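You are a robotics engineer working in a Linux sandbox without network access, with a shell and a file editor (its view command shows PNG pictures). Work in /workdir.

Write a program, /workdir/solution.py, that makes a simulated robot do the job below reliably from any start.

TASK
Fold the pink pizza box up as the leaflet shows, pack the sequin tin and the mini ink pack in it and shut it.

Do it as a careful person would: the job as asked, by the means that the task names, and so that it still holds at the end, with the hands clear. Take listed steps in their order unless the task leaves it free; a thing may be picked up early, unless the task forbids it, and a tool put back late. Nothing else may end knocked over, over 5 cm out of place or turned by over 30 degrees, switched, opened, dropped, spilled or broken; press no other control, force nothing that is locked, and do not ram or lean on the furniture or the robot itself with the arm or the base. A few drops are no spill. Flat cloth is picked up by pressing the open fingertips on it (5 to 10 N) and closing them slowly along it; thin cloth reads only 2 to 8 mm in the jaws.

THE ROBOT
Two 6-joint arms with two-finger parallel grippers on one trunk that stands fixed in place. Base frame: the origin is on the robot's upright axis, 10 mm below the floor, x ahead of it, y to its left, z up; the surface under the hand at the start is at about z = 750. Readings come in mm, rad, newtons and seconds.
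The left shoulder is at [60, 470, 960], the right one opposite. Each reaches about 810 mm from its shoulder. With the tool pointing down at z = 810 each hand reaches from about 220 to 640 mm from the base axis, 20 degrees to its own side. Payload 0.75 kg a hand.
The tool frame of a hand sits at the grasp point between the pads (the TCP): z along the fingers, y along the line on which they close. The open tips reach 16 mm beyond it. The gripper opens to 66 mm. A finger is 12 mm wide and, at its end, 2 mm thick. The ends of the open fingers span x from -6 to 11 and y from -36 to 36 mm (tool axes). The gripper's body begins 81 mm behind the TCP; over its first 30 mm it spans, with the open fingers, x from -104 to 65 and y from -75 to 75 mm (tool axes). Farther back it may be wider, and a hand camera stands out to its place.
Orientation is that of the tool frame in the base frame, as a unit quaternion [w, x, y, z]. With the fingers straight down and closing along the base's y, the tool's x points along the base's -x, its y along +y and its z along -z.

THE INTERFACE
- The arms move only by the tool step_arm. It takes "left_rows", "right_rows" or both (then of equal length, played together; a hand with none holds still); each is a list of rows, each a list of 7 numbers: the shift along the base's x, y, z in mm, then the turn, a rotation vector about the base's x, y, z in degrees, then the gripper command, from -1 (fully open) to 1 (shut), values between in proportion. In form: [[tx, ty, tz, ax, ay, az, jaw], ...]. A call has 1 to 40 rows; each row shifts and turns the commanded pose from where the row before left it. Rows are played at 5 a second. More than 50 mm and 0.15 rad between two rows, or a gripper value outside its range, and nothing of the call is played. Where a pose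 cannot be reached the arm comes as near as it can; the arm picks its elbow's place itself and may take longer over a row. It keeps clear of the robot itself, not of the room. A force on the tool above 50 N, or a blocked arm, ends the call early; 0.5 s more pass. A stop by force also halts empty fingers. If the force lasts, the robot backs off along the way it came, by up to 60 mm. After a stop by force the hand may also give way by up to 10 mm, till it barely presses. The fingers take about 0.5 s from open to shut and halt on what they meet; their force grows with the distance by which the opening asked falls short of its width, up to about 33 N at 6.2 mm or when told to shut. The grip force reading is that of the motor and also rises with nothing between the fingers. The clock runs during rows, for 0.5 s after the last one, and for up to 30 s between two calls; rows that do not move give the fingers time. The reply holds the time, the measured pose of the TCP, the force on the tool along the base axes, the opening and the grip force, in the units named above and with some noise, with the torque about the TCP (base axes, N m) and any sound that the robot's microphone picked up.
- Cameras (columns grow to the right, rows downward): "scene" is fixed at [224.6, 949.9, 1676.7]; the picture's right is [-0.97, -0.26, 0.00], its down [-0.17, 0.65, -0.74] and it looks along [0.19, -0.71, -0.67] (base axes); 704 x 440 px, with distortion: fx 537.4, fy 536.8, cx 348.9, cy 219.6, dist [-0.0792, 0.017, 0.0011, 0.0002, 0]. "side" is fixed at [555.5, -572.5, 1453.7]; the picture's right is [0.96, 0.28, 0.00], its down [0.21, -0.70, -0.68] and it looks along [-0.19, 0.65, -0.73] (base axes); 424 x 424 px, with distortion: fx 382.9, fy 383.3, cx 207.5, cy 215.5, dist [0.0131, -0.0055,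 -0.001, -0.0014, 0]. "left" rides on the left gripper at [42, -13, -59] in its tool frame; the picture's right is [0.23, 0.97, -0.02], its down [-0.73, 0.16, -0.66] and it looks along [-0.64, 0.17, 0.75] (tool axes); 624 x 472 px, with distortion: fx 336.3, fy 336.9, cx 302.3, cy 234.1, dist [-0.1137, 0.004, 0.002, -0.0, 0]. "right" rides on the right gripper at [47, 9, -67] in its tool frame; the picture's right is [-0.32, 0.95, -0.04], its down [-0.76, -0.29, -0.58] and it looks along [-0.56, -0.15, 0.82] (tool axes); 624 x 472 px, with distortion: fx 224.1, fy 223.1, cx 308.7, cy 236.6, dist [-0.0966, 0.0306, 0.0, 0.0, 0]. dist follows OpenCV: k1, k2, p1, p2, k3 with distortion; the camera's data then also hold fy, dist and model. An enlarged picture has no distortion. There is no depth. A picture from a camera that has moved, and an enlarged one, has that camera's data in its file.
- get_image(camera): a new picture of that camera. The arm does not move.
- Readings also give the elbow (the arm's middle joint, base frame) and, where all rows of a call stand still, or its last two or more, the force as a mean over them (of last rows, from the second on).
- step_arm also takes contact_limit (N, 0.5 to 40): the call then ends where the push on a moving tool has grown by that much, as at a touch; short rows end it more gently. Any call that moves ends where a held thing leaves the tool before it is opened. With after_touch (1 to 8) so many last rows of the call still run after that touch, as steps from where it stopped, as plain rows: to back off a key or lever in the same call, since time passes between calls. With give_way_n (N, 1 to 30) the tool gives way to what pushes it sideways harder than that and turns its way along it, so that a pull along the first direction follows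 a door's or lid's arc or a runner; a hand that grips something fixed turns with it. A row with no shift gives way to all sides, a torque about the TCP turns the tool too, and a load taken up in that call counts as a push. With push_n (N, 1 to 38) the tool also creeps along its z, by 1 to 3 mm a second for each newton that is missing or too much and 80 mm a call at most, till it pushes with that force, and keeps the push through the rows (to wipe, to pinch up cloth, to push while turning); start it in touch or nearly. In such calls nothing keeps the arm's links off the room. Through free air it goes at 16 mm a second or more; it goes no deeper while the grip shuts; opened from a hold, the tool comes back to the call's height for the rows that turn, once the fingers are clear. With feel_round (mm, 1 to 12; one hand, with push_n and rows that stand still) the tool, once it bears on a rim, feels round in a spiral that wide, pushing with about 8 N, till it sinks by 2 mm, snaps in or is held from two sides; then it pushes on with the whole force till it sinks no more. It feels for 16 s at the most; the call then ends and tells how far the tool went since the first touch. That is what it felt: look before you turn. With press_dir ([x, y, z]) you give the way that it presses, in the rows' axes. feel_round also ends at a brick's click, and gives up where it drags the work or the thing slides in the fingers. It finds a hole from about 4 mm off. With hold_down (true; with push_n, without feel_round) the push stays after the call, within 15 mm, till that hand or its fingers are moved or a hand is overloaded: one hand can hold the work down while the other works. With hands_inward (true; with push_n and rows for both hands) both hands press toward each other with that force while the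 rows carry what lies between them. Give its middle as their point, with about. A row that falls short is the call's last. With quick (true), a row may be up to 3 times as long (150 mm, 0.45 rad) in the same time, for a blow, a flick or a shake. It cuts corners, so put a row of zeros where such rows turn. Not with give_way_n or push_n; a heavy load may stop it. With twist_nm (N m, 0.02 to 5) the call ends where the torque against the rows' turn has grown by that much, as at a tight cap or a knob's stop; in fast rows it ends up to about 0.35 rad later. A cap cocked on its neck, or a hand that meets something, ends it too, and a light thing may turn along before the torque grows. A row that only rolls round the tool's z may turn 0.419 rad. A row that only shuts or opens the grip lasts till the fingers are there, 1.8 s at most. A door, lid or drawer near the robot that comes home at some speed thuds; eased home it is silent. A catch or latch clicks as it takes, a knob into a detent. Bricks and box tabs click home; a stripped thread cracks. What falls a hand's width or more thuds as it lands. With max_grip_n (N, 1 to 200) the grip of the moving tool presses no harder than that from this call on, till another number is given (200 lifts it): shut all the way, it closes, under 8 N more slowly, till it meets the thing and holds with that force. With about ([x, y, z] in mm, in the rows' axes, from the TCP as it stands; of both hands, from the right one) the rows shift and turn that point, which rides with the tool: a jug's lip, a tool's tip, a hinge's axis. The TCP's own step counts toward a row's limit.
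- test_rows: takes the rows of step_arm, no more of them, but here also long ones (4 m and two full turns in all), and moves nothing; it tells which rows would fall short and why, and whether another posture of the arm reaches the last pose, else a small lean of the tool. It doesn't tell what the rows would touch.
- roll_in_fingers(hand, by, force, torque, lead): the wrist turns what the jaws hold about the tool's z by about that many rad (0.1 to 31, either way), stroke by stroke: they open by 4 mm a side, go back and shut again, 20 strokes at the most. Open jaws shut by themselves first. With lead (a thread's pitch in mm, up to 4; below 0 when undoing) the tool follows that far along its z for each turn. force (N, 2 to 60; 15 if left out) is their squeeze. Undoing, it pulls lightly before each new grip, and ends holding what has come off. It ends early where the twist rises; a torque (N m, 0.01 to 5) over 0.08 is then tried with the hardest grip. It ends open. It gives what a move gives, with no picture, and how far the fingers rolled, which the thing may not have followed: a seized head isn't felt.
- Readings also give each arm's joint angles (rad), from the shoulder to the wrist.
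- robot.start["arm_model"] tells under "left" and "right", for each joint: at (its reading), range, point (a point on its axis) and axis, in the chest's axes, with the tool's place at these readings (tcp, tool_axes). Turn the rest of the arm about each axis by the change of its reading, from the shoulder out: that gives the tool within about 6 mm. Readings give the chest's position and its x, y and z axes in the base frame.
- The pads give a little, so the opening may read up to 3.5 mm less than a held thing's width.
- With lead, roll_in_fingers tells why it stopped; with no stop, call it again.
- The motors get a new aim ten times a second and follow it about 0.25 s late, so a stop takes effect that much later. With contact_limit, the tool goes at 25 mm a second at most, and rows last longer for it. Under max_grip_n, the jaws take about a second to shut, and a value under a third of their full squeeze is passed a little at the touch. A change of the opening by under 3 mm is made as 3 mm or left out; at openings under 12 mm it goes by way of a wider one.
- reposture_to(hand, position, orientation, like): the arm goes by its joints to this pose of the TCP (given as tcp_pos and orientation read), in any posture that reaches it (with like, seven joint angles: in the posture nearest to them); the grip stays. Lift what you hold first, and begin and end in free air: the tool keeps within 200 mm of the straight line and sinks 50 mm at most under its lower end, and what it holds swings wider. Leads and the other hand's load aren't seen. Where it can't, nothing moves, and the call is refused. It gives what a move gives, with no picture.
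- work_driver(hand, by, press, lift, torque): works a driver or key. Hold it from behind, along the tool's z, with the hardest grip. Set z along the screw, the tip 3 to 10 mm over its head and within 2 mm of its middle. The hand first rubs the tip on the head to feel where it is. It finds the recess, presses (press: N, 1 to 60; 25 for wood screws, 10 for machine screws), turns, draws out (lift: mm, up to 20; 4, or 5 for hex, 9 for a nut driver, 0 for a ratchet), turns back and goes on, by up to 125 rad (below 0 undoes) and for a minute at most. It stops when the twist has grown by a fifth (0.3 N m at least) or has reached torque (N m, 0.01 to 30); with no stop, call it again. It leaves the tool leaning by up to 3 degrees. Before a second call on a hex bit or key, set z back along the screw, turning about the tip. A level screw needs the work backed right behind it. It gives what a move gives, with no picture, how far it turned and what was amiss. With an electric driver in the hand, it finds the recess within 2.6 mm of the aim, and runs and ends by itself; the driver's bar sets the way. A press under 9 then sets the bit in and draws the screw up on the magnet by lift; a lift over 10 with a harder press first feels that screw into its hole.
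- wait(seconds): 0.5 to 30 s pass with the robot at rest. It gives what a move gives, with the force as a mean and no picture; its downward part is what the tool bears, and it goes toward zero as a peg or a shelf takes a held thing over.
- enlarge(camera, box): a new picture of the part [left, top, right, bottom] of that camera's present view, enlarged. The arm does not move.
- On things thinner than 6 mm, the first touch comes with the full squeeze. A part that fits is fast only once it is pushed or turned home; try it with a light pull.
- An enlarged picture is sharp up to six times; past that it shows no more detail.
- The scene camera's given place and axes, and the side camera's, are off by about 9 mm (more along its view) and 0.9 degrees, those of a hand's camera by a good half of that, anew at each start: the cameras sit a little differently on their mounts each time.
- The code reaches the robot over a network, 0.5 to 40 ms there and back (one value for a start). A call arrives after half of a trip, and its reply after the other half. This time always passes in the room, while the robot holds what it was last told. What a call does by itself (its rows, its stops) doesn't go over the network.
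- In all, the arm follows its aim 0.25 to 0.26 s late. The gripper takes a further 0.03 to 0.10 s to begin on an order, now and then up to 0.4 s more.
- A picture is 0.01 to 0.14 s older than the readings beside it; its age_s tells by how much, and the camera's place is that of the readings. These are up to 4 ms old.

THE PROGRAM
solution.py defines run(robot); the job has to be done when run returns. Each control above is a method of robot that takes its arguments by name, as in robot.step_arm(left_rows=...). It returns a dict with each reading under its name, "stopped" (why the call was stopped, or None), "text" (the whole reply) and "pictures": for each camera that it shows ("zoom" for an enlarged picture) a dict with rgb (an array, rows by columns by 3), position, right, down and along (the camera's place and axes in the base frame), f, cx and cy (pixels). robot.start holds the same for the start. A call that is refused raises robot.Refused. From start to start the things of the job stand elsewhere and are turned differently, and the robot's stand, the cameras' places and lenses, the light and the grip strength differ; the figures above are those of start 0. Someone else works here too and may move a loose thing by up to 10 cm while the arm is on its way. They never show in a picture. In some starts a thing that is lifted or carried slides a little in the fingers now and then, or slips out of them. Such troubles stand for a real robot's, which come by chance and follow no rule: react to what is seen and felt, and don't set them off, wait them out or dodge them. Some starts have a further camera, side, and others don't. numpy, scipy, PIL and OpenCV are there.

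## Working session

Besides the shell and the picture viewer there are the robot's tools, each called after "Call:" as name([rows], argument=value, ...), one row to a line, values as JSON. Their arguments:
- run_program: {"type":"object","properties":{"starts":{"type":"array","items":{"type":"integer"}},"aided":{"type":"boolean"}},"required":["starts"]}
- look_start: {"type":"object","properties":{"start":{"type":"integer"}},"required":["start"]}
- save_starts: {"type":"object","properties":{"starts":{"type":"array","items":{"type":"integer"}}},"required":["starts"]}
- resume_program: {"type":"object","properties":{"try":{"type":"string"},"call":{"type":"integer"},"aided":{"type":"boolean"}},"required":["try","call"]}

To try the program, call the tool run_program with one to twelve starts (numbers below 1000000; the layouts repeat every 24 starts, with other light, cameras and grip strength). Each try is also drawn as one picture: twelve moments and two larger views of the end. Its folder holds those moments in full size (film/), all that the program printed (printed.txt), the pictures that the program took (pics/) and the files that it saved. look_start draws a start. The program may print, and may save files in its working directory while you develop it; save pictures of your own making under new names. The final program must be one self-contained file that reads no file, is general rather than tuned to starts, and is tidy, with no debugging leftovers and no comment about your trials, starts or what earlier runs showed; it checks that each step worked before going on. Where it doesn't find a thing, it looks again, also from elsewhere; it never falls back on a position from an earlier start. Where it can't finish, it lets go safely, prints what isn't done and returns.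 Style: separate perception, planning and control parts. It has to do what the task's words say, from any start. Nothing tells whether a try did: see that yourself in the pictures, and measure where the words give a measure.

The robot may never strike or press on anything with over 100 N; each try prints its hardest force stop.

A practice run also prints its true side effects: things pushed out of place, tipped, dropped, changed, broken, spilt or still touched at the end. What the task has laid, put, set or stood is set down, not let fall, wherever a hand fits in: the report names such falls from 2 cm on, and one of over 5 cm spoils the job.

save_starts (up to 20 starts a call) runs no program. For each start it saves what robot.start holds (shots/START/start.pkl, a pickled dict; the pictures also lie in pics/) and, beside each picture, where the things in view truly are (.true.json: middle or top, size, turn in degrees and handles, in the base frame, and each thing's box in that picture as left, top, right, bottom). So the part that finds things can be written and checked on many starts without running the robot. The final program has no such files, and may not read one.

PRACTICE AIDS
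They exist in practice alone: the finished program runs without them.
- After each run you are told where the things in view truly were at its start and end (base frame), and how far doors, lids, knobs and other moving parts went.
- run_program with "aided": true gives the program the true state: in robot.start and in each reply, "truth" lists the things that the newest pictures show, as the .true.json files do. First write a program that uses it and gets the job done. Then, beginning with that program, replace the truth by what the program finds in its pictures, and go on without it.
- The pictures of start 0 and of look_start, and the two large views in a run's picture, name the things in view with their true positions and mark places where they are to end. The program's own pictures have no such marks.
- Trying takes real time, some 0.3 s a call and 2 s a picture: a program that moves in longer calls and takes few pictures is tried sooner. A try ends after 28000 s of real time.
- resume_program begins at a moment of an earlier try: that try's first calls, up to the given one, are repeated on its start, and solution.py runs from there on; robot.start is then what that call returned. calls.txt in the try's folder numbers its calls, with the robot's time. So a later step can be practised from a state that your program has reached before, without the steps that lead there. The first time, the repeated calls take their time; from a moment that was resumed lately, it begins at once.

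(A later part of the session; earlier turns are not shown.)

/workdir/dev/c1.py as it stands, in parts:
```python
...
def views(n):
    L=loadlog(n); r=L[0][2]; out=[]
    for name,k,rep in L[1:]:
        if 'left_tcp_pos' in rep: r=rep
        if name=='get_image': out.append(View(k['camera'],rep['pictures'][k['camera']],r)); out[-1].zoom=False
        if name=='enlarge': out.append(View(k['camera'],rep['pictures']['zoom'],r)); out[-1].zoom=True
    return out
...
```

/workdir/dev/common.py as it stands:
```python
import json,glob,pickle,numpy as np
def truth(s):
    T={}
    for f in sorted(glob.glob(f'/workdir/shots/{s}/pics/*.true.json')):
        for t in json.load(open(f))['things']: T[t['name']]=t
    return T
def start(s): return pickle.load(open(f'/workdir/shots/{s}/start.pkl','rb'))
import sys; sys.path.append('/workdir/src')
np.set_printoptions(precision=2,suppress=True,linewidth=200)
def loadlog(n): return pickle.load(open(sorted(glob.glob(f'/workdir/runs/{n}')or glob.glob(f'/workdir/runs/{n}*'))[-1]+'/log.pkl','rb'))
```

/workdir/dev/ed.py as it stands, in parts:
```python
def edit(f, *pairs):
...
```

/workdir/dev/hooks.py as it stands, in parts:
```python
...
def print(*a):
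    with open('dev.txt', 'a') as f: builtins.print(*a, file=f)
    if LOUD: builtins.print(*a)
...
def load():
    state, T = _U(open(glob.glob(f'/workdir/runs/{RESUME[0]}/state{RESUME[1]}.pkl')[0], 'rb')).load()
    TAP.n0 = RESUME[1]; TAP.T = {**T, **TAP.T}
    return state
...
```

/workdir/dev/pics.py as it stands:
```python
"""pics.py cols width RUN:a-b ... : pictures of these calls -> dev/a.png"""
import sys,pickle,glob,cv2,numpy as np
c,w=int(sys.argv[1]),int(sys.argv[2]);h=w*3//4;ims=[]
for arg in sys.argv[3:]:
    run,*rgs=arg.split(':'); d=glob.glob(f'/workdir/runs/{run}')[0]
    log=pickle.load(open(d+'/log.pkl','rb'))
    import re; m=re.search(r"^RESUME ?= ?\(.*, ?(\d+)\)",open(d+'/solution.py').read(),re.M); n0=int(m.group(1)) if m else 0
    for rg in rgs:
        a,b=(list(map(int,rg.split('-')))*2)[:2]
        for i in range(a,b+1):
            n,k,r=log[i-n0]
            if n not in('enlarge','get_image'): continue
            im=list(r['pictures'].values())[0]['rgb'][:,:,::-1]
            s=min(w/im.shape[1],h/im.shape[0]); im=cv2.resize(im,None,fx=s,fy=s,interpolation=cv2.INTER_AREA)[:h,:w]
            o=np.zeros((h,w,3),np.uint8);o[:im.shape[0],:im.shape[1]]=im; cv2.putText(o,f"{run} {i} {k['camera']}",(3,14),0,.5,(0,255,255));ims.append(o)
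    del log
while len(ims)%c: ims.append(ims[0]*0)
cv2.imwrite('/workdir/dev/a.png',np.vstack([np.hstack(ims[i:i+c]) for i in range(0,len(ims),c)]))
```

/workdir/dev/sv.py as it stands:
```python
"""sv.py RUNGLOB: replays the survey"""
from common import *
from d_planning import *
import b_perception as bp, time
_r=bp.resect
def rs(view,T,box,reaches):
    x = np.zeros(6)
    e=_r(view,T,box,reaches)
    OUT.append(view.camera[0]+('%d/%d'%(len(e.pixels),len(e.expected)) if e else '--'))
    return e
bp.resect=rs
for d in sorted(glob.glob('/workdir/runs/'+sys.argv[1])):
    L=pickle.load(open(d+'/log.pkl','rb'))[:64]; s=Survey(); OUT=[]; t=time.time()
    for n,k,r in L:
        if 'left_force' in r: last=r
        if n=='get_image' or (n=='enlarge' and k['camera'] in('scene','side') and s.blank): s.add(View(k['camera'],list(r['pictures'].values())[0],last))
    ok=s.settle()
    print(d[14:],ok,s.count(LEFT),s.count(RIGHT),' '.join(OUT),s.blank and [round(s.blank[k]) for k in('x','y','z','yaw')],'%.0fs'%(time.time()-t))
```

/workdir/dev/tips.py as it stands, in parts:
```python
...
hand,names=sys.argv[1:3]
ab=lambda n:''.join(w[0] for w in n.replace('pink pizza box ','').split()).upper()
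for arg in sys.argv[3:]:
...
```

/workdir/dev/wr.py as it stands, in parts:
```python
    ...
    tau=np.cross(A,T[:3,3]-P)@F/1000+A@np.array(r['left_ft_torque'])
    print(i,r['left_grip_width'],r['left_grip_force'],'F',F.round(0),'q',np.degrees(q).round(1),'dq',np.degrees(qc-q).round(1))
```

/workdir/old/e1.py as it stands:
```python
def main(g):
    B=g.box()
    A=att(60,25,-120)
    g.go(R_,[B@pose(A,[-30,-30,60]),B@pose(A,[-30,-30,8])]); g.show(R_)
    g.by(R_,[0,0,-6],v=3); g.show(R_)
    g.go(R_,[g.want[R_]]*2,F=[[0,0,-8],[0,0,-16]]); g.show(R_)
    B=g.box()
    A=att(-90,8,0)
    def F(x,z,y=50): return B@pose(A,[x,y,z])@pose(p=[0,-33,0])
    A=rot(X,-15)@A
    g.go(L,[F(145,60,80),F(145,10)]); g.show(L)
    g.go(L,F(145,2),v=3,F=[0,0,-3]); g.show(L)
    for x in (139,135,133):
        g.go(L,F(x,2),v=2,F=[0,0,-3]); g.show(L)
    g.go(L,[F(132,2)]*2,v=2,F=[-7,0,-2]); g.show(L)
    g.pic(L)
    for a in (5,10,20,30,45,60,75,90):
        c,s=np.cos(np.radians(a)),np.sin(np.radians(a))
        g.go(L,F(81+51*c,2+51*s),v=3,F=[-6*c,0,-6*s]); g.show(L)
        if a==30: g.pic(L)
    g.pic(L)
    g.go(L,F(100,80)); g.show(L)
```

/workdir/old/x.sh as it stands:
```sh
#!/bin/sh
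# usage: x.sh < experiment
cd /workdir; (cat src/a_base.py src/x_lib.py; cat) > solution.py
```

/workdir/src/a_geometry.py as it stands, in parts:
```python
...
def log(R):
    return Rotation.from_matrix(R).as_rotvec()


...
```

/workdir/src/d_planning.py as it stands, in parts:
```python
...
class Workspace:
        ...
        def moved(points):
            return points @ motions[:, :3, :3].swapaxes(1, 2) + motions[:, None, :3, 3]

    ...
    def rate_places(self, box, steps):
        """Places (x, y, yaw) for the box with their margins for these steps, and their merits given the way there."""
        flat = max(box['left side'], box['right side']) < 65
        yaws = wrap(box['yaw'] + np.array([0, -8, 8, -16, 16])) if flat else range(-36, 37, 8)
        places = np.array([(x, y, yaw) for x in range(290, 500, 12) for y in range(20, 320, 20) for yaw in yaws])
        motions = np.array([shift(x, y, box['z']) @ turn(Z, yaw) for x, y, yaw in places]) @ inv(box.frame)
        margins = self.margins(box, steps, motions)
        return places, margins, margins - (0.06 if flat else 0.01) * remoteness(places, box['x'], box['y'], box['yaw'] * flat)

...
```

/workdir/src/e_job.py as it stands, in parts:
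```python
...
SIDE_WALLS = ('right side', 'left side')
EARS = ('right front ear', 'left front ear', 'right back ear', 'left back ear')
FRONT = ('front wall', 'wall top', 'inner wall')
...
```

```bash
cd /workdir/dev && cat ed.py x.sh e1.py; cat > /tmp/e.py <<'E'
from ed import edit
edit('b_perception',("        self.pink = self.logs @ np.float32([0.45, -1, 0.55])\n","        self.pink = pinkness(*smooth.transpose(2, 0, 1))\n"),
("class View:",'''def pinkness(red, green, blue):
    """High on the card, low on the table. Where red is burnt out, short of white, it is judged by the blue."""
    burnt = np.clip((red - 244) / 8, 0, 1) * np.clip((251 - green) / 6, 0, 1)
    red = red + burnt * np.maximum(0, 1.3 * blue - red)
    return 0.45 * np.log(red + 8) + 0.55 * np.log(blue + 8) - np.log(green + 8)


class View:'''))
E
PYTHONPATH=. python3 /tmp/e.py; python3 sv.py '058_start[9128]' ; python3 sv.py '056_start1'
```

```text
def edit(f, *pairs):
    p='/workdir/'+(f if '/' in f else 'src/'+f+'.py'); s=open(p).read()
    for a,b in pairs:
        if isinstance(a,tuple):
            i=s.index(a[0]); j=s.index(a[1],i); s=s[:i]+b+s[j:]
        else:
            assert s.count(a)==1,(s.count(a),a); s=s.replace(a,b)
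    open(p,'w').write(s)
#!/bin/sh
# usage: x.sh < experiment   (builds a dev solution.py)
cd /workdir; (cat src/?_*.py | grep -v '^from [a-z]_[a-z]* import'; cat dev/hooks.py dev/lib.py; cat) > solution.py
058_start1 True 9 9 l274/280 l274/295 l280/289 l205/213 l187/201 l202/219 l261/277 l229/233 l249/260 r215/231 r258/275 r269/283 r270/294 r236/252 r204/218 r203/212 r262/277 r294/318 s320/346 s299/316 [383, 237, 749, 30] 11s
058_start2 True 9 9 l261/294 l229/234 l227/232 l242/247 l232/239 l234/244 l243/255 l261/265 l238/241 r248/249 r299/303 r226/232 r244/256 r229/242 r294/297 r268/273 r264/270 r259/267 s264/279 s264/272 [448, 298, 747, 127] 11s
058_start8 True 9 9 l274/285 l187/190 l298/298 l282/284 l226/228 l205/206 l248/248 l192/193 l207/209 r259/259 r289/289 r287/291 r301/309 r252/253 r312/314 r260/260 r280/300 r293/295 s339/339 s342/342 [478, 99, 747, -20] 10s
058_start9 True 9 9 l295/296 l213/216 l253/256 l216/217 l188/195 l234/236 l272/273 l213/215 l252/258 r249/251 r240/245 r283/289 r293/311 r275/279 r247/259 r302/309 r304/313 r285/298 s259/292 s337/337 [473, 147, 737, 30] 11s
056_start1 True 9 9 l274/281 l272/295 l281/288 l204/213 l188/200 l192/218 l261/276 l229/231 l250/258 r216/231 r256/278 r268/285 r270/294 r236/251 r202/215 r208/219 r263/277 r294/318 s320/346 s297/316 [382, 236, 747, 30] 11s
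```

```bash
cd /workdir && sed -n '/^345/,$p' runs/058_start10/dev.txt | cut -c1-200; echo; grep -v pinch runs/058_start18/dev.txt | cut -c1-200 | head -32
```

```text
345 peak e 4 -3 -1 F22 w45.3/0 B 406 255 -6 WT-2 IW8 LS78 LFE96
353  look q0.66 2s B 409 260 -6 IW12 LFE85 | err RFE+8 
366 crease front wall e -3 -0 -2 F25 w0.7/32 B 408 261 -6 FW59 IW-1
374  look q0.63 5s B 407 261 -6 FW31 WT1 IW11 | err FW+5 IW-5 RFE+6 
[374 raise_front_wall done]
  move to 338 140 4
386  look q0.73 1s B 338 136 3  | err FW+5 RFE+7 
398 swept e -1 0 -0 F13 w32.2/0 B 343 132 3 FW82 WT5 IW17 RS91
419 rolled e 1 9 31 F38 w34.5/20 B 343 133 3 FW91 IW107 LS84 LFE90 RFE109
421 clamped e 1 11 33 F13 w25.8/33 B 344 134 3 WT1 IW118 RFE103
430  look q0.70 10s B 341 138 2 FW52 WT6 IW68 LS81 LFE85 RS82 RFE89 | err FW+14 WT+24 IW-42 RFE+7 BAD
442 swept e -1 -1 -1 F12 w64.9/0 B 344 134 2 FW59 RS91
459 rolled e 1 0 3 F23 w27.8/2 B 344 134 2 FW80 WT2 IW52
LOST 461 stopped in row 4 (right hand): the held thing left the tool; the commanded pose is now the measured one
463 clamped e 1 5 17 F1 w5.3/3 B 346 143 3 FW87 WT-15 IW31 LFE89 RS82
470 press 0 e 1 2 0 F17 w0.0/26 B 351 140 -2 t1 IW26
471 press 10 e -1 7 -14 F5 w0.0/26 B 350 140 -1 t1 
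476 press 0 e 1 -0 2 F18 w0.0/26 B 352 140 -2 t1 IW23
477 press 10 e -1 5 -12 F5 w0.0/26 B 351 140 -1 t1 
478 press 20 e -4 12 -30 F6 w0.0/26 B 349 141 0 t1 IW27 RS73
483 press 0 e 1 -1 4 F17 w0.0/26 B 350 141 0 t1 IW22
484 press 10 e -1 6 -12 F4 w0.0/26 B 349 141 0 t1 IW25
489 press 0 e 0 0 2 F17 w0.0/25 B 351 140 -2 t1 IW19
490 press 10 e -3 1 -2 F11 w0.0/26 B 351 141 -2 t2 RS78
491 press 20 e -7 11 -29 F5 w0.0/26 B 351 140 -1 t1 IW23
496 press 0 e -0 0 2 F17 w0.0/26 B 350 141 -1 t1 IW18 RS74
497 press 10 e -3 1 -3 F12 w0.0/26 B 351 141 -1 t3 RS80
498 press 20 e -11 -0 -8 F22 w0.0/26 B 352 142 -2 t5 FW90 RS91
499 press 25 e -11 -0 -9 F28 w0.0/26 B 352 141 -2 t5 
500 press 30 e -11 -0 -10 F38 w0.0/26 B 352 141 -2 t5 
501 press 35 e -11 -0 -10 F43 w0.0/26 B 352 141 -2 t5 
502 press 35 e -11 -0 -10 F45 w0.0/26 B 352 141 -2 t5 
513  look q0.65 11s B 343 148 3 FW51 WT-8 IW40 LS76 LFE80 RS66 | err WT+88 IW+48 LFE+9 BAD
525 swept e 3 -4 -4 F17 w35.2/1 B 344 149 2 FW80 LS82 LFE124 RS91
530 rolled e 6 3 15 F25 w26.5/4 B 344 149 2 FW91 LS92 LFE130 RFE98
LOST 531 stopped in row 4 (right hand): the held thing left the tool; the commanded pose is now the measured one
534 clamped e 5 3 17 F4 w4.4/1 B 343 160 2 FW82 WT-14 IW35 LS82 LFE104 RS82 RFE89
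541 press 0 e 9 -4 10 F6 w0.0/26 B 342 159 1 
542 press 10 e 8 2 3 F5 w0.0/26 B 342 159 1 
543 press 20 e 5 10 -12 F5 w0.0/25 B 342 159 1 
548 press 0 e 10 -6 16 F5 w0.0/25 B 340 160 1 
549 press 10 e 5 0 2 F3 w0.0/26 B 340 160 1 
550 press 20 e 2 6 -14 F2 w0.0/26 B 340 160 1 
555 press 0 e 8 -4 15 F3 w0.0/26 B 342 159 -1 IW31
556 press 10 e 6 2 1 F5 w0.0/26 B 342 159 -1 
557 press 20 e 4 8 -13 F5 w0.0/25 B 342 159 -1 
562 press 0 e 11 -5 16 F16 w0.0/26 B 342 159 -1 LFE102
563 press 10 e 5 -0 2 F4 w0.0/26 B 341 159 -1 
564 press 20 e 3 3 -6 F14 w0.0/26 B 341 159 -1 
565 press 25 e 3 3 -7 F20 w0.0/26 B 341 159 -1 
566 press 30 e -1 2 -8 F29 w0.0/26 B 341 158 -1 t2 RS88
567 press 35 e -3 3 -9 F36 w0.0/26 B 342 158 -1 RS92
568 press 35 e -3 3 -9 F37 w0.0/26 B 342 158 -1 
569 press 39 e -3 3 -9 F40 w0.0/26 B 342 158 -1 
570 press 39 e -4 3 -9 F40 w0.0/26 B 342 158 -1 
571 press 43 e -3 4 -9 F49 w0.0/26 B 342 158 -1 
572 press 43 e -3 4 -9 F49 w0.0/26 B 342 158 -1 
579 press 0 e 2 -1 3 F12 w0.0/26 B 342 158 -1 RS82
580 press 10 e -2 6 -12 F5 w0.0/26 B 342 158 -1 
581 press 20 e -4 14 -26 F6 w0.0/26 B 342 158 -1 RS78
590  look q0.71 11s B 340 177 -1 FW50 WT-10 IW42 LFE85 | err WT+86 IW+46 LFE+5 BAD
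  move to 338 140 12
602  look q0.62 6s B 338 137 11  | err WT+89 IW+47 BAD
614 swept e -1 -2 -4 F19 w35.0/1 B 341 133 11 FW83 LFE88 RS92
619 rolled e 1 0 4 F13 w26.0/7 B 341 134 11 WT-13 IW60
621 clamped e 1 3 15 F5 w10.3/10 B 342 134 11 FW89 WT-28 IW50 RS82
630  look q0.65 8s B 335 145 12 FW51 WT-12 IW46 LS76 LFE80 | err FW-9 WT+26 IW+5 LFE+5 RFE+6 BAD
FAILED roll_inner_wall the inner wall does not click into its slots

72  item ST [0.84, 0.85, 0.73, 0.84] err -0.8 0.7 1.9 w-1.5 in box -41 -303 27
72  item MIP [0.82, 0.82, 0.77, 0.8] err 0.5 0.1 2.0 w-0.3 in box -79 -216 27
[73 survey done]
  move to 470 200 21
93  look q0.83 1s B 479 186 25  | err  
103 half e 1 -2 1 F28 w46.2/9 B 486 192 26 LS23
105 peak e -0 -1 1 F24 w46.2/9 B 487 191 27 LS43
113  look q0.74 2s B 492 191 27 LS19 | err  
120 crease left side e 0 -2 1 F15 w0.8/33 B 492 192 27 t1 LS100
127  look q0.79 1s B 492 195 28 LS58 | err  
134 crease left side e -0 -2 1 F18 w0.8/33 B 496 195 28 t1 LS136
141  look q0.88 1s B 494 194 28 LS80 | err  
  margins 21 5 -99 -99
149 half e 1 4 1 F22 w51.8/8 B 490 194 28 RS24
151 peak e 0 4 0 F15 w47.6/0 B 487 192 29 RS12
159  look q0.77 1s B 484 186 28  | err  
  margins 15 10 -99 6
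167 half e 2 3 1 F22 w49.3/4 B 481 185 28 RS36
169 peak e 0 3 1 F17 w47.6/0 B 479 184 28 RS56
177  look q0.79 1s B 476 179 27 RS30 | err  
  margins 10 -99 9
Trying again: the left hand has no room for its work
185  look q0.83 1s B 476 179 27  | err  
  margins 9 -99 9
Trying again: the left hand has no room for its work
193  look q0.88 1s B 476 179 27  | err  
  margins 10 -99 9
Trying again: the left hand has no room for its work
201  look q0.79 1s B 476 179 27  | err  
  margins 10 -99 9
Trying again: the left hand has no room for its work
209  look q0.83 1s B 476 179 27  | err  
```

```bash
cd /workdir && for s in 1 4; do echo == $s; sed -n '/raise_front_wall done/,$p' runs/058_start$s/dev.txt | cut -c1-150; done; cd dev; python3 tips.py right FW,WT,IW,RS,LS,RFE,LFE 058_start10:398-419
```

```text
== 1
[370 raise_front_wall done]
  move to 326 200 28
382  look q0.63 1s B 331 198 28  | err  
394 swept e 2 2 2 F19 w32.0/0 B 335 194 28 FW80 WT5 IW14 LS79 RS91
415 rolled e -0 -1 -2 F3 w28.8/1 B 335 194 28 FW90 WT36 IW127 LS88
417 clamped e -0 -0 0 F21 w5.6/6 B 338 191 29 t1 WT54 LFE90 RFE90
424 press 0 e -0 -1 2 F11 w0.0/23 B 339 191 29 t1 
425 press 10 e -0 -1 -1 F14 w0.0/23 B 338 190 29 IW125
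426 press 20 e -0 -1 -2 F27 w0.0/22 B 337 191 29 
427 press 25 e -1 -1 -2 F36 w0.0/22 B 337 190 29 
428 press 30 e -1 -1 -3 F44 w0.0/22 B 337 190 29 WT71 IW109
429 press 35 e -1 -1 -3 F44 w0.0/22 B 337 190 29 WT78 IW102
430 press 35 e -1 -1 -4 F43 w0.0/22 B 337 190 29 WT83 IW98
431 heard click, click
431 press 39 e -2 -1 -4 F46 w0.0/22 B 337 190 29 WT87 IW93
440  look q0.61 10s B 336 191 29  | err  
[440 roll_inner_wall done]
  move to 338 200 -4
452  look q0.62 1s B 339 198 -3  | err  
459 crease back wall e -1 1 1 F13 w5.6/28 B 343 269 -4 t88 BW88
466  look q0.60 2s B 339 198 -3 WT83 IW96 BW37 | err  
[466 fold_back_wall done]
479 crease right lid wing e 5 1 2 F6 w2.4/28 B 338 198 -2 t3 WT97 IW84 L-11 LF-26 RLW149
489  look q0.67 2s B 338 195 -2 L-4 LF0 RLW89 | err  
502 crease right lid wing e 3 1 0 F5 w2.0/28 B 337 194 -2 L-11 LF-18 RLW153
512  look q0.73 2s B 337 193 -3 L-4 LF0 RLW92 | err  
  move to 374 200 -12
524  look q0.66 1s B 375 201 -12  | err  
537 crease left lid wing e -1 2 -0 F10 w1.2/28 B 375 201 -12 t1 LF-20 LLW153
547  look q0.73 2s B 375 199 -12 LF-2 LLW92 | err  
554 crease lid flap e 0 -0 -1 F5 w0.8/28 B 381 200 -11 t16 L-2 LF92
560  look q0.66 2s B 377 198 -12 LF54 | err L-4 
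[560 fold_lid done]
566  item ST [0.91, 0.9] err -1.4 1.5 0.2 w-1.4 in box 122 -205 23
  move to 290 160 -4
579  look q0.71 1s B 293 160 -3  | err  
   seen 0.8 [ 0.7 -0.7  0. ]
587 carry e 0 -2 -1 F12 w51.6/6 B 293 160 -3 
588 carry e 2 -1 1 F6 w51.6/6 B 293 160 -3 
589 carry e 3 1 2 F14 w51.6/6 B 293 160 -3 
593 carry e 2 -1 -0 F22 w51.6/6 B 293 160 -3 
594 set e 1 2 -1 F8 w51.6/6 B 294 159 -3 
601  look q0.70 1s B 297 157 -1  | err  
608  item ST [0.87, 0.9] err -0.6 2.5 1.0 w-1.2 in box 26 9 17
[608 pack TIN done]
614  item MIP [0.71, 0.86] err -2.0 1.0 1.1 w0.2 in box 60 -179 25
   seen 0.9 [1.2 0.4 0. ]
622 carry e 2 -2 -1 F4 w42.4/8 B 297 157 -1 
623 carry e 3 -1 0 F7 w42.4/7 B 297 157 -1 
624 carry e 2 -2 -1 F13 w42.4/7 B 297 157 -1 
628 carry e 3 -3 -2 F22 w42.4/7 B 297 157 -1 
629 set e 1 -3 -1 F18 w42.4/8 B 297 157 -2 
636  look q0.68 1s B 293 156 -3  | err  
643  item MIP [0.87, 0.88] err -1.0 1.3 -0.0 w0.5 in box -33 4 18
[643 pack INK_PACK done]
656 over e 1 -3 2 F8 w66.0/0 B 293 155 -3 t2 BW90 L55 LBE90 RBE90
657 pushed e 4 -1 1 F13 w50.0/0 B 293 150 -3 BW85 L61 LF104
658 down e 4 -1 1 F6 w50.0/0 B 292 150 -4 L77
661 home e -1 -4 0 F10 w66.0/1 B 290 147 -4 BW88 L95 LF85 RLW89
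670  look q0.71 5s B 290 147 -4 LLW88 | err L-4 
[670 shut done]
== 4
[370 raise_front_wall done]
382 swept e 0 2 0 F17 w36.4/0 B 335 182 14 FW78 WT5 IW29 RS91 RFE89
403 rolled e -1 0 1 F23 w29.0/0 B 335 177 16 t1 FW90 WT14 IW139 LS90 LFE90
405 clamped e 0 2 1 F26 w5.8/6 B 338 182 14 WT54 IW125
412 press 0 e 6 -5 4 F3 w0.0/26 B 338 182 14 
413 press 10 e 4 -1 -2 F16 w0.0/26 B 337 182 14 
414 press 20 e 4 -1 -2 F25 w0.0/26 B 337 181 14 WT62 IW118
415 press 25 e 4 -1 -3 F30 w0.0/26 B 337 181 14 WT74 IW106
416 heard click, click
416 press 30 e 4 -1 -4 F36 w0.0/25 B 337 181 14 WT92 IW88
425  look q0.73 9s B 337 182 15  | err  
[425 roll_inner_wall done]
432 crease back wall e 1 -4 0 F7 w5.6/33 B 316 238 14 t89 BW87
449  look q0.45 6s B 337 178 16 t9 WT90 BW19 L-3 | err x+3 BW-11 LBE-5 RBE-8 
456 crease back wall e 1 -3 0 F7 w0.0/24 B 356 214 -6 BW-0 L0
463  look q0.73 2s B 356 214 -6  | err  
470 crease back wall e 2 -2 1 F8 w5.6/33 B 357 274 -6 t89 BW86
477  look q0.63 1s B 355 210 -4 IW91 BW35 | err  
[477 fold_back_wall done]
490 crease right lid wing e 3 2 2 F6 w0.8/33 B 356 206 -6 WT96 IW84 BW30 L4 LF-17 RLW154
500  look q0.59 1s B 356 206 -6 BW33 L-0 LF-8 RLW92 | err  
  move to 374 200 -12
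512  look q0.61 1s B 364 203 -12  | err  
525 crease left lid wing e 2 4 -1 F12 w2.2/33 B 367 200 -13 t2 L-8 LF-17 LLW152
535  look q0.63 2s B 363 199 -13 L-2 LF-8 LLW90 | err BW-6 L+9 
542 crease lid flap e 4 4 2 F8 w0.8/33 B 370 212 -11 t25 L2 LF99
548  look q0.68 2s B 367 200 -12 LF57 | err BW-6 L+8 
[548 fold_lid done]
558  item ST [0.75, 0.85, 0.63, 0.77] err -0.7 0.6 2.7 w-2.2 in box 34 -391 26
  move to 338 140 -4
571  look q0.70 1s B 332 139 -3 L-1 | err BW-4 L+7 
   seen 0.8 [ 0.5 -1.4  0. ]
579 carry e 1 -3 -2 F8 w45.6/8 B 332 139 -3 
580 carry e 2 -1 -1 F6 w45.6/7 B 332 139 -3 
581 carry e 1 -1 -3 F13 w45.6/7 B 332 139 -3 
585 carry e 0 -3 -5 F24 w45.6/8 B 332 139 -3 
586 set e 1 0 2 F24 w45.6/8 B 334 141 -3 
593  look q0.66 1s B 335 139 -4  | err  
600  item ST [0.58, 0.79] err 1.0 1.9 -0.4 w-0.7 in box 30 8 17
[600 pack TIN done]
606  item MIP [0.8, 0.84] err -0.6 0.8 1.6 w-0.2 in box 75 -394 27
   seen 0.6 [ 0.3 -0.2  0. ]
614 carry e 1 0 1 F4 w41.2/8 B 335 139 -4 
615 carry e -1 0 -1 F7 w41.2/8 B 335 139 -4 
616 carry e 1 1 0 F13 w41.2/8 B 335 139 -4 
620 carry e 0 -3 -2 F25 w41.2/7 B 335 139 -4 
621 set e -2 -1 1 F24 w41.2/8 B 335 141 -4 
628  look q0.66 1s B 327 139 -6  | err  
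635  item MIP [0.86, 0.88] err -0.4 0.6 1.0 w0.1 in box -31 3 20
[635 pack INK_PACK done]
648 over e 8 1 5 F5 w65.8/0 B 327 138 -7 BW90 L54 LBE90
649 pushed e 2 -2 -1 F14 w50.0/0 B 327 140 -6 LF102
650 down e 2 -1 3 F9 w50.0/0 B 329 141 -6 BW88 L77 LF96
653 home e 6 3 0 F8 w66.0/1 B 326 140 -6 L95 LF85
662  look q0.71 5s B 326 140 -6  | err  
[662 shut done]
== 058_start10
398 tips -25.6 -88.2 68.9 | -25.5 -64.4 90.6 F -7 -10 4 g0 FW82 WT5 IW17 RS91 LS77 RFE90 LFE88 t0 
399 tips -25.8 -86.7 57.3 | -25.9 -50.8 89.6 F -6 -10 4 g0 FW90 WT5 IW18 RS91 LS77 RFE90 LFE91 t0 
400 tips -25.5 -85.9 52.2 | -25.7 -44.8 89.0 F -6 -10 4 g0 FW90 WT7 IW22 RS91 LS77 RFE90 LFE92 t0 
401 tips -25.1 -86.5 46.0 | -25.1 -40.5 87.9 F -6 -10 6 g0 FW90 WT9 IW27 RS91 LS77 RFE90 LFE93 t0 
402 tips -25.2 -84.4 40.9 | -25.0 -35.5 85.2 F -6 -11 5 g0 FW90 WT12 IW31 RS91 LS77 RFE90 LFE94 t0 
403 tips -24.1 -83.5 38.0 | -24.4 -33.9 81.6 F -5 -10 6 g0 FW90 WT14 IW35 RS91 LS77 RFE90 LFE95 t0 
404 tips -24.5 -84.0 36.4 | -24.2 -31.4 76.3 F -0 -2 -4 g0 FW90 WT16 IW43 RS91 LS78 RFE90 LFE96 t0 
405 tips -24.1 -84.3 36.2 | -24.3 -29.2 72.4 F -5 -11 5 g0 FW90 WT17 IW49 RS91 LS78 RFE90 LFE98 t0 
406 tips -23.8 -85.4 34.0 | -24.1 -27.7 66.0 F -4 -12 5 g0 FW90 WT17 IW60 RS91 LS80 RFE90 LFE99 t0 
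407 tips -23.2 -87.0 35.1 | -23.5 -27.2 63.1 F -7 -16 8 g0 FW91 WT17 IW64 RS91 LS80 RFE104 LFE100 t0 
408 tips -23.8 -86.7 37.3 | -24.4 -25.4 61.2 F -6 -17 11 g0 FW91 WT17 IW68 RS91 LS81 RFE117 LFE100 t0 
409 tips -22.9 -85.2 39.0 | -23.1 -26.0 58.4 F -7 -17 13 g0 FW91 WT16 IW74 RS91 LS82 RFE123 LFE100 t0 
410 tips -23.0 -85.6 40.4 | -23.3 -25.6 56.4 F -7 -18 16 g0 FW92 WT16 IW77 RS91 LS83 RFE138 LFE101 t0 
411 tips -23.4 -83.6 41.2 | -23.7 -26.4 53.1 F -1 -9 8 g1 FW91 WT15 IW86 RS92 LS84 RFE123 LFE100 t0 
412 tips -23.9 -82.6 40.8 | -24.2 -27.3 48.8 F -4 -11 14 g2 FW91 WT16 IW92 RS92 LS84 RFE116 LFE94 t0 
413 tips -23.4 -83.3 44.2 | -23.5 -27.8 49.2 F -5 -13 17 g0 FW91 WT16 IW92 RS92 LS84 RFE116 LFE94 t0 
414 tips -23.8 -80.7 46.2 | -23.9 -27.8 47.9 F -5 -15 20 g1 FW91 WT15 IW94 RS92 LS84 RFE115 LFE94 t0 
415 tips -23.5 -77.4 45.9 | -23.7 -27.9 47.9 F 2 13 29 g0 FW91 WT14 IW95 RS92 LS84 RFE115 LFE94 t0 
416 tips -23.7 -73.0 46.1 | -24.1 -27.0 48.8 F 0 16 32 g0 FW91 WT15 IW94 RS92 LS84 RFE114 LFE94 t0 
417 tips -23.4 -69.6 45.7 | -23.5 -28.1 48.2 F -6 -8 24 g2 FW91 WT15 IW95 RS92 LS84 RFE113 LFE94 t0 
418 tips -23.2 -64.6 45.4 | -23.3 -29.3 47.1 F -9 -15 24 g3 FW90 WT10 IW101 RS92 LS84 RFE110 LFE90 t0 
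419 tips -23.9 -63.7 44.9 | -24.1 -29.3 46.4 F -13 -22 28 g20 FW91 WT5 IW107 RS92 LS84 RFE109 LFE90 t0 
```

```bash
cd /workdir/dev; python3 tips.py right FW,WT,IW,RS,LS,RFE,LFE 058_start1:399-411 058_start4:387-399 | cut -d'|' -f2; python3 - <<'E'
from common import *
L=loadlog('058_start10')
import cv2
for i in range(403,414):
    r=L[i][2]; T={t['name'].replace('pink pizza box ',''):t for t in r['truth']}
    print(i,np.round(r['left_force']),r['left_tcp_pos'],r['left_grip_force'],[T[k]['now'] for k in('front wall','right side','right front ear') if k in T],list(r.get('pictures',{})))
E
ls ../runs/058_start10/film | head -20; grep -n -E "^ *(398|407|410|419) " ../runs/058_start10/calls.txt | cut -c1-80
```

```text
== 058_start1
 -25.2 -38.6 83.2 F 20 6 -2 g0 FW90 WT13 IW28 RS91 LS79 RFE90 LFE93 t0 
 -25.0 -34.5 78.6 F 18 7 -2 g0 FW90 WT15 IW37 RS91 LS79 RFE90 LFE94 t0 
 -25.4 -30.6 74.2 F 16 8 -1 g0 FW90 WT15 IW48 RS91 LS79 RFE90 LFE95 t0 
 -25.1 -31.0 68.1 F 16 9 -1 g0 FW88 WT14 IW62 RS91 LS80 RFE90 LFE93 t0 
 -25.2 -30.2 64.7 F 14 8 1 g0 FW89 WT12 IW70 RS91 LS80 RFE90 LFE94 t0 
 -25.4 -29.5 61.7 F 4 4 1 g0 FW89 WT10 IW78 RS91 LS81 RFE90 LFE94 t0 
 -25.4 -27.0 59.1 F -13 -10 12 g1 FW91 WT9 IW82 RS91 LS82 RFE100 LFE97 t0 
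 -26.1 -26.5 55.2 F -9 -4 12 g2 FW91 WT9 IW88 RS91 LS83 RFE109 LFE96 t0 
 -26.1 -36.1 36.9 F -11 -8 5 g1 FW90 WT14 IW120 RS91 LS85 RFE90 LFE90 t0 
 -26.1 -37.0 34.7 F -13 -11 7 g1 FW90 WT16 IW120 RS91 LS86 RFE90 LFE90 t0 
 -25.5 -36.7 31.9 F -12 -10 6 g1 FW90 WT20 IW122 RS91 LS86 RFE90 LFE90 t0 
 -24.4 -38.4 26.0 F -13 -10 7 g0 FW90 WT25 IW123 RS91 LS86 RFE90 LFE90 t0 
 -25.7 -42.4 18.0 F 1 1 6 g1 FW90 WT34 IW124 RS91 LS87 RFE90 LFE90 t0 
== 058_start4
 -23.4 -36.8 80.2 F -9 -11 6 g1 FW80 WT13 IW55 RS91 LS80 RFE89 LFE87 t0 
 -24.4 -34.5 75.0 F 14 10 -4 g1 FW79 WT12 IW64 RS91 LS80 RFE89 LFE87 t0 
 -24.9 -32.8 70.6 F 1 -1 -3 g1 FW79 WT12 IW72 RS91 LS80 RFE89 LFE87 t0 
 -24.6 -29.6 67.7 F -10 -12 4 g0 FW81 WT12 IW76 RS91 LS80 RFE89 LFE89 t0 
 -24.9 -27.9 66.0 F -8 -12 5 g1 FW82 WT12 IW78 RS91 LS80 RFE90 LFE91 t0 
 -25.0 -26.3 63.4 F -8 -10 7 g1 FW84 WT10 IW81 RS91 LS81 RFE90 LFE93 t0 
 -25.9 -29.9 49.1 F -7 -12 4 g2 FW80 WT12 IW102 RS91 LS87 RFE89 LFE89 t0 
 -25.6 -31.5 42.6 F -9 -14 4 g1 FW81 WT11 IW111 RS91 LS90 RFE90 LFE89 t0 
 -25.2 -31.5 42.5 F -10 -15 6 g0 FW82 WT10 IW112 RS91 LS90 RFE90 LFE89 t0 
 -25.7 -31.1 41.2 F -9 -13 6 g1 FW83 WT10 IW114 RS91 LS90 RFE90 LFE90 t0 
 -25.5 -32.3 33.4 F -8 -14 4 g1 FW86 WT9 IW124 RS91 LS90 RFE90 LFE90 t0 
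 -24.0 -38.5 20.6 F -12 -18 5 g0 FW90 WT10 IW140 RS91 LS89 RFE90 LFE90 t0 
 -23.5 -39.3 17.6 F 2 6 5 g0 FW90 WT10 IW141 RS91 LS90 RFE90 LFE90 t0 
403 [ 8. -3. 14.] [427.3, 165.6, 787.2] 32.7 [90.5, 91.4, 90.1] []
404 [ 7. -4. 15.] [427.3, 165.6, 787.2] 33.0 [90.5, 91.4, 90.1] []
405 [ 8. -3. 15.] [427.3, 165.6, 787.2] 33.0 [90.5, 91.4, 90.1] []
406 [ 7. -3. 15.] [427.3, 165.6, 787.2] 33.3 [90.5, 91.4, 90.1] []
407 [ 8. -3. 13.] [427.3, 165.6, 787.2] 33.0 [90.9, 91.3, 104.0] []
408 [ 6. -2. 12.] [427.4, 165.7, 787.2] 32.8 [91.3, 91.3, 117.1] []
409 [ 8. -3. 14.] [427.4, 165.7, 787.1] 32.9 [91.3, 91.4, 123.2] []
410 [ 9. -4. 14.] [427.5, 165.8, 787.1] 32.9 [91.6, 91.4, 138.0] []
411 [ 7. -4. 16.] [427.3, 165.7, 787.1] 33.4 [91.1, 91.5, 122.6] []
412 [ 7. -4. 13.] [427.2, 165.7, 787.1] 32.9 [90.9, 91.7, 115.9] []
413 [ 6. -3. 13.] [427.2, 165.7, 787.1] 33.0 [91.0, 91.7, 115.7] []
00_0s.png
01_36s.png
02_74s.png
03_121s.png
04_169s.png
05_261s.png
06_382s.png
07_534s.png
08_757s.png
09_897s.png
10_1062s.png
11_1237s.png
398:398 896.3 s step_arm
407:407 903.9 s step_arm
410:410 906.6 s step_arm
419:419 915.8 s step_arm
```

```bash
cd /workdir
cd dev; cat > moved.py <<'E'
"""moved.py RUNGLOB: calls in which other things moved"""
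from common import *
for d in sorted(glob.glob('/workdir/runs/'+sys.argv[1])):
    L=pickle.load(open(d+'/log.pkl','rb')); P={}; out=[]
    for i,(n,k,r) in enumerate(L):
        for t in r.get('truth',[]):
            if t['name'].startswith('pink pizza') or 'towel' in t['name']: continue
            c=np.array(t['centre'],float)
            if t['name'] in P and np.abs(c-P[t['name']][1]).max()>1.5 and not (t['name'] in('sequin tin','mini ink pack')):
                out.append('%s %d-%d %s'%(t['name'].split()[-1],P[t['name']][0],i,(c-P[t['name']][1]).astype(int).tolist()))
            P[t['name']]=(i,c)
    print(d[14:],'; '.join(out)); del L
E
python3 moved.py '058*'; cat fake.py | head -70; python3 pics.py 3 420 058_start8:170-172:199-201
```

```text
058_start1 board 81-82 [-2, -1, 0]
058_start10 tub 268-335 [4, -1, 0]
058_start13 board 80-81 [-1, -1, -2]
058_start18 board 78-79 [-2, -1, 1]
058_start2 
058_start4 
058_start8 
058_start9 
"""kinematic dry run of the dev build from saved survey states: fake.py RUNGLOB"""
import sys,glob,os,runpy
os.chdir('/tmp'); src=open('/workdir/solution.py').read()
for d in sorted(sum([glob.glob('/workdir/runs/'+a) for a in sys.argv[1:]],[])):
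    G={'__name__':'sol'}; exec(src,G); globals().update({k:v for k,v in G.items() if k not in('print','__name__')}); out=[]
    fs=sorted(glob.glob(d+'/state*.pkl'),key=lambda f:int(f.split('state')[1][:-4]))
    if not fs: continue
    class F:
        T={}; n=0; log=[]
        def step_arm(s,**k):
            r=dict(job.rig.reply,stopped=None,heard='click, click')
            for h,a in job.rig.arms.items():
                r[h+'_joint angles']=list(np.insert(a.aim*([-1,1,1,-1,1,-1] if h=='left' else 1),2,0))
            return r
        wait=step_arm
    G['TAP']=F(); (job,_),_=G['_U'](open(fs[0],'rb')).load(); G['print']=lambda *a:out.append(' '.join(map(str,a)).strip().replace('move to ','>')); G['show']=lambda *a:0
    def look(j):
        j.box=j.box.but(j.expected); j.expected={}; c=j.box.all_corners(); j.go_look(LEFT,(c.min(0)+c.max(0))/2,attitude(*BOX_SEARCH[0][:3]),BOX_SEARCH[0][3])
    def find(j,items,near):
        for *t,h,_ in ITEM_SEARCH[:2]: j.go_look(RIGHT,near,attitude(*t),h)
    Job.look=look; Job.find_items=find; Job.look_closely=lambda *a:0; Job.sight=lambda *a:np.eye(4); job.loose=set(); job.slips=0; Rig.squeeze=lambda *a:9; Rig.width=lambda *a:6; Job.holds=lambda *a:True; job.space.packed=[]; Job.recover=lambda j:0
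    Eyes.tracker=lambda *a:type('x',(),{'has_moved':lambda *a:False})()
    for st in STAGES[1:]:
        name,*args=st.split(); out.append('|'+name.split('_')[-2:][0][:4])
        try: getattr(job,name)(*[G[a] for a in args])
        except Trouble as e: out.append('FAILED %s'%e); break
    print(d.split('start')[1],*out)
```

View /workdir/dev/a.png

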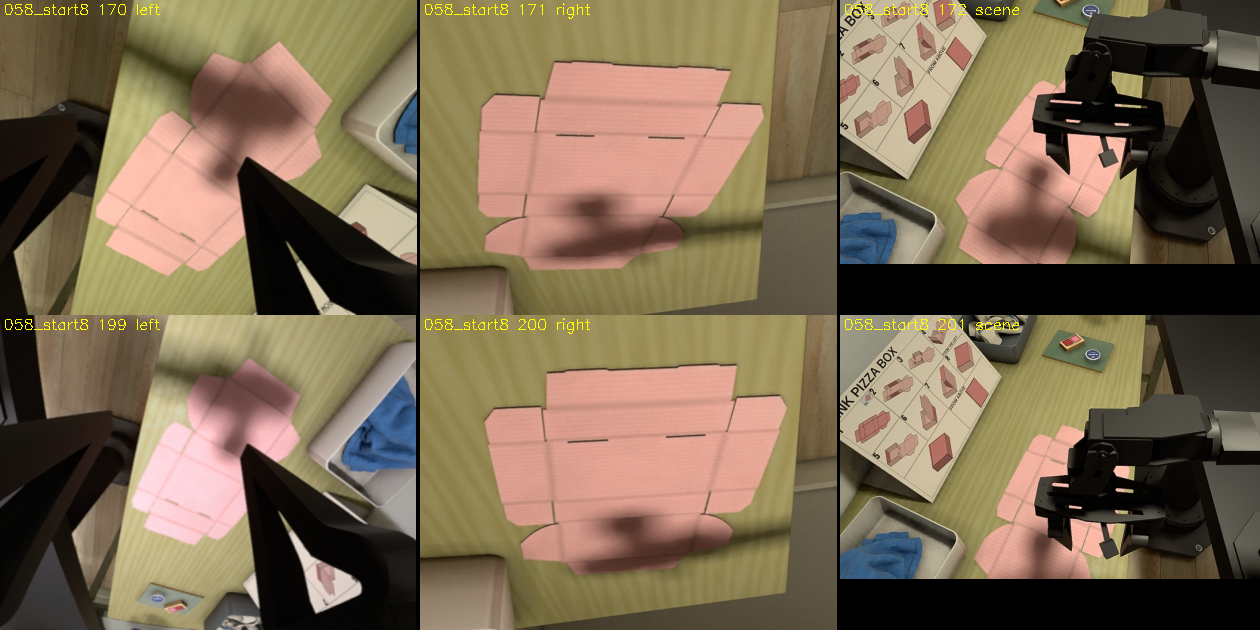

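```bash
cd /workdir/dev; python3 - <<'E'
from common import *
L=loadlog('058_start8')
for i in [*range(160,165),*range(316,320),*range(118,121),*range(130,133)]:
    n,k,r=L[i]
    print(i,n,len(k.get('left_rows',[])),r.get('left_tcp_pos'),r.get('left_force'),r.get('left_grip_width'),r.get('left_joint angles'),r.get('time'),str(r.get('stopped'))[:60],[x for x in r if 'reach' in x])
print(np.round(L[161][1]['left_rows'][:4],1))
E
sed -n 1,140p ../src/a_geometry.py
```

```text
160 step_arm 25 [385.3, 278.3, 768.7] [-11.7, 6.0, 27.4] 41.5 [0.538, 0.649, 0.0, 1.681, -0.01, 1.164, -1.609] 255.8 None []
161 step_arm 6 [383.1, 279.6, 772.5] [1.5, -0.7, -0.5] 49.5 [0.538, 0.642, 0.0, 1.682, -0.01, 1.182, -1.6] 256.6 stopped in row 2 (left hand): the force on the tool passed i []
162 step_arm 1 [385.8, 278.6, 778.4] [-1.0, 0.4, -5.3] 61.0 [0.538, 0.632, 0.0, 1.676, -0.014, 1.192, -1.607] 257.3 None []
163 step_arm 2 [386.3, 278.1, 779.2] [-0.2, 0.8, -6.6] 66.0 [0.538, 0.632, 0.0, 1.672, -0.014, 1.194, -1.609] 258.4 None []
164 step_arm 7 [399.6, 269.6, 839.6] [-0.2, 0.9, -5.5] 66.0 [0.539, 0.545, 0.0, 1.581, -0.012, 1.36, -1.609] 260.4 None []
316 step_arm 21 [400.7, 313.3, 769.5] [-11.8, 3.6, 28.8] 47.8 [0.393, 0.632, 0.0, 1.71, 0.08, 1.136, -1.386] 478.8 None []
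317 step_arm 6 [396.5, 313.8, 772.2] [-0.5, 0.3, -1.5] 57.8 [0.394, 0.628, 0.0, 1.712, 0.082, 1.159, -1.382] 479.5 stopped in row 2 (left hand): the force on the tool passed i []
318 step_arm 1 [400.9, 311.8, 778.8] [-0.9, 0.3, -6.3] 61.0 [0.394, 0.614, 0.0, 1.703, 0.082, 1.162, -1.381] 480.7 None []
319 step_arm 2 [401.1, 311.3, 778.9] [-1.6, 1.2, -6.3] 66.0 [0.394, 0.614, 0.0, 1.703, 0.084, 1.162, -1.384] 481.8 None []
118 enlarge 0 None None None None None None []
119 step_arm 6 [499.1, 264.4, 773.1] [2.0, -1.1, 2.8] 66.0 [0.44, 0.703, 0.0, 1.501, -0.005, 0.918, -1.688] 195.8 None []
120 step_arm 18 [486.9, 269.7, 794.4] [0.8, -0.1, -6.0] 66.0 [0.44, 0.623, 0.0, 1.569, -0.007, 0.929, -1.965] 200.0 None []
130 enlarge 0 None None None None None None []
131 step_arm 6 [491.4, 270.5, 771.6] [-1.1, 0.3, 4.0] 66.0 [0.436, 0.681, 0.0, 1.55, -0.009, 0.894, -1.691] 212.5 None []
132 step_arm 18 [486.7, 267.5, 794.2] [-1.6, 0.6, -6.8] 66.0 [0.447, 0.625, 0.0, 1.569, -0.01, 0.923, -1.974] 216.6 None []
[[10.5 -5.8 34.8 -2.8 -4.8 -0.  -0.9]
 [-1.7  1.2  3.1 -0.8 -1.2  0.  -0.9]
 [-1.7  1.2  3.1 -0.8 -1.2  0.  -0.9]
 [-1.9  1.5 10.3 -3.  -4.6  0.  -0.9]]
"""Folds the pizza box as its leaflet shows, packs the tin and the ink pack, and shuts it.

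Lengths are in mm and angles in degrees, but for joint angles and rotation vectors (rad).
"""
import re
from contextlib import suppress
from itertools import accumulate, chain

import cv2
import numpy as np
from scipy.ndimage import binary_opening
from scipy.optimize import least_squares, minimize
from scipy.spatial.transform import Rotation

# ======================================================================================
# Geometry
# ======================================================================================

X, Y, Z = np.eye(3)
LEFT, RIGHT = 'left', 'right'


def sin(degrees):
    return np.sin(np.radians(degrees))


def cos(degrees):
    return np.cos(np.radians(degrees))


def wrap(degrees, period=360):
    return (degrees + period / 2) % period - period / 2


def bearing(v):
    return np.degrees(np.arctan2(v[1], v[0]))


def unit(v):
    v = np.asarray(v, float)
    return v / np.maximum(np.linalg.norm(v, axis=-1, keepdims=True), 1e-9)


def exp(vector):
    return cv2.Rodrigues(np.asarray(vector, float))[0]


def log(R):
    return Rotation.from_matrix(R).as_rotvec()


def pose(R, p=(0, 0, 0)):
    T = np.eye(4)
    T[:3, :3], T[:3, 3] = R, p
    return T


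def shift(x=0, y=0, z=0):
    return pose(np.eye(3), (x, y, z))


def turn(axis, degrees):
    return pose(exp(np.asarray(axis) * np.radians(degrees)))


def inv(T):
    return pose(T[:3, :3].T, -T[:3, :3].T @ T[:3, 3])


def apply(T, points):
    return np.asarray(points, float) @ T[:3, :3].T + T[:3, 3]


def small_motion(six):
    return pose(exp(six[:3]), six[3:])


def difference(A, B):
    """The shift and the rotation vector, in base axes, that lead from pose A to pose B."""
    return B[:3, 3] - A[:3, 3], log(B[:3, :3] @ A[:3, :3].T)


def attitude(yaw, lean=0, toward=0):
    """Fingers down, the camera looking along `yaw`, the wrist leaning to the bearing `toward`."""
    return turn([-sin(toward), cos(toward), 0], lean) @ turn(Z, yaw) @ turn(Y, 180)


class Block:
    """An upright block with rounded corners. Its frame lies in the middle of its top."""

    def __init__(self, frame, size, rounding=0):
        self.frame, self.size, self.rounding = frame, np.asarray(size, float), rounding
        self.top, self.yaw = frame[:3, 3], bearing(frame[:3, 0])

    def beside(self, points):
        """The distance of points from its outline, seen from above; negative inside."""
        out = np.abs(apply(inv(self.frame), points)[..., :2]) - self.size[:2] / 2 + self.rounding
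        return np.linalg.norm(np.maximum(out, 0), axis=-1) + np.minimum(out.max(-1), 0) - self.rounding

    def distance(self, points):
        above = points[..., 2] - self.top[2]
        return np.maximum(self.beside(points), np.where(above > -3, above, -np.inf))


# ---- The arms. Poses of a hand are those of the point midway between its fingertips. ----

SHOULDER = {LEFT: np.array([60., 470, 960]), RIGHT: np.array([60., -470, 960])}
UPPER_ARM = np.array([59.55, 0, 300])
FOREARM, HAND_LENGTH, FULL_STRETCH = 300, 216, 602
TCP_TO_TIP = shift(z=16)
JOINT_LOW = np.radians([-170, -100, 22, -172, -100, -172])
JOINT_HIGH = np.radians([170, 69, 176, 172, 124, 172])
HAND_BODY = np.array([(x, s * y, z) for s in (-1, 1) for x, y, z in (
    (-15, 75, -97), (15, 75, -97), (-104, 25, -100), (68, 28, -72), (68, 28, -100), (-30, 35, -190), (30, 35, -190))], float)
PLATFORM_FRONT, PLATFORM_TOP, ARM_FOOT_RADIUS = 183, 848, 130


def about_y(a):
    c, s = np.cos(a), np.sin(a)
    return np.array([[c, 0, s], [0, 1, 0], [-s, 0, c]])


def about_z(a):
    c, s = np.cos(a), np.sin(a)
    return np.array([[c, -s, 0], [s, c, 0], [0, 0, 1]])


def arm_chain(hand, q):
    """The hand's pose, and a point on each joint's axis with that axis."""
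    waist = about_z(q[0])
    upper = waist @ about_y(q[1])
    fore = upper @ about_y(q[2])
    rolled = fore @ about_z(q[3])
    tool = rolled @ about_y(q[4]) @ about_z(q[5])
    shoulder = SHOULDER[hand]
    elbow = shoulder + upper @ UPPER_ARM
    wrist = elbow + FOREARM * fore[:, 2]
    points = np.array([shoulder, shoulder, elbow, wrist, wrist, wrist])
    axes = np.array([Z, waist[:, 1], waist[:, 1], fore[:, 2], rolled[:, 1], tool[:, 2]])
    return pose(tool, wrist + HAND_LENGTH * tool[:, 2]), points, axes
```

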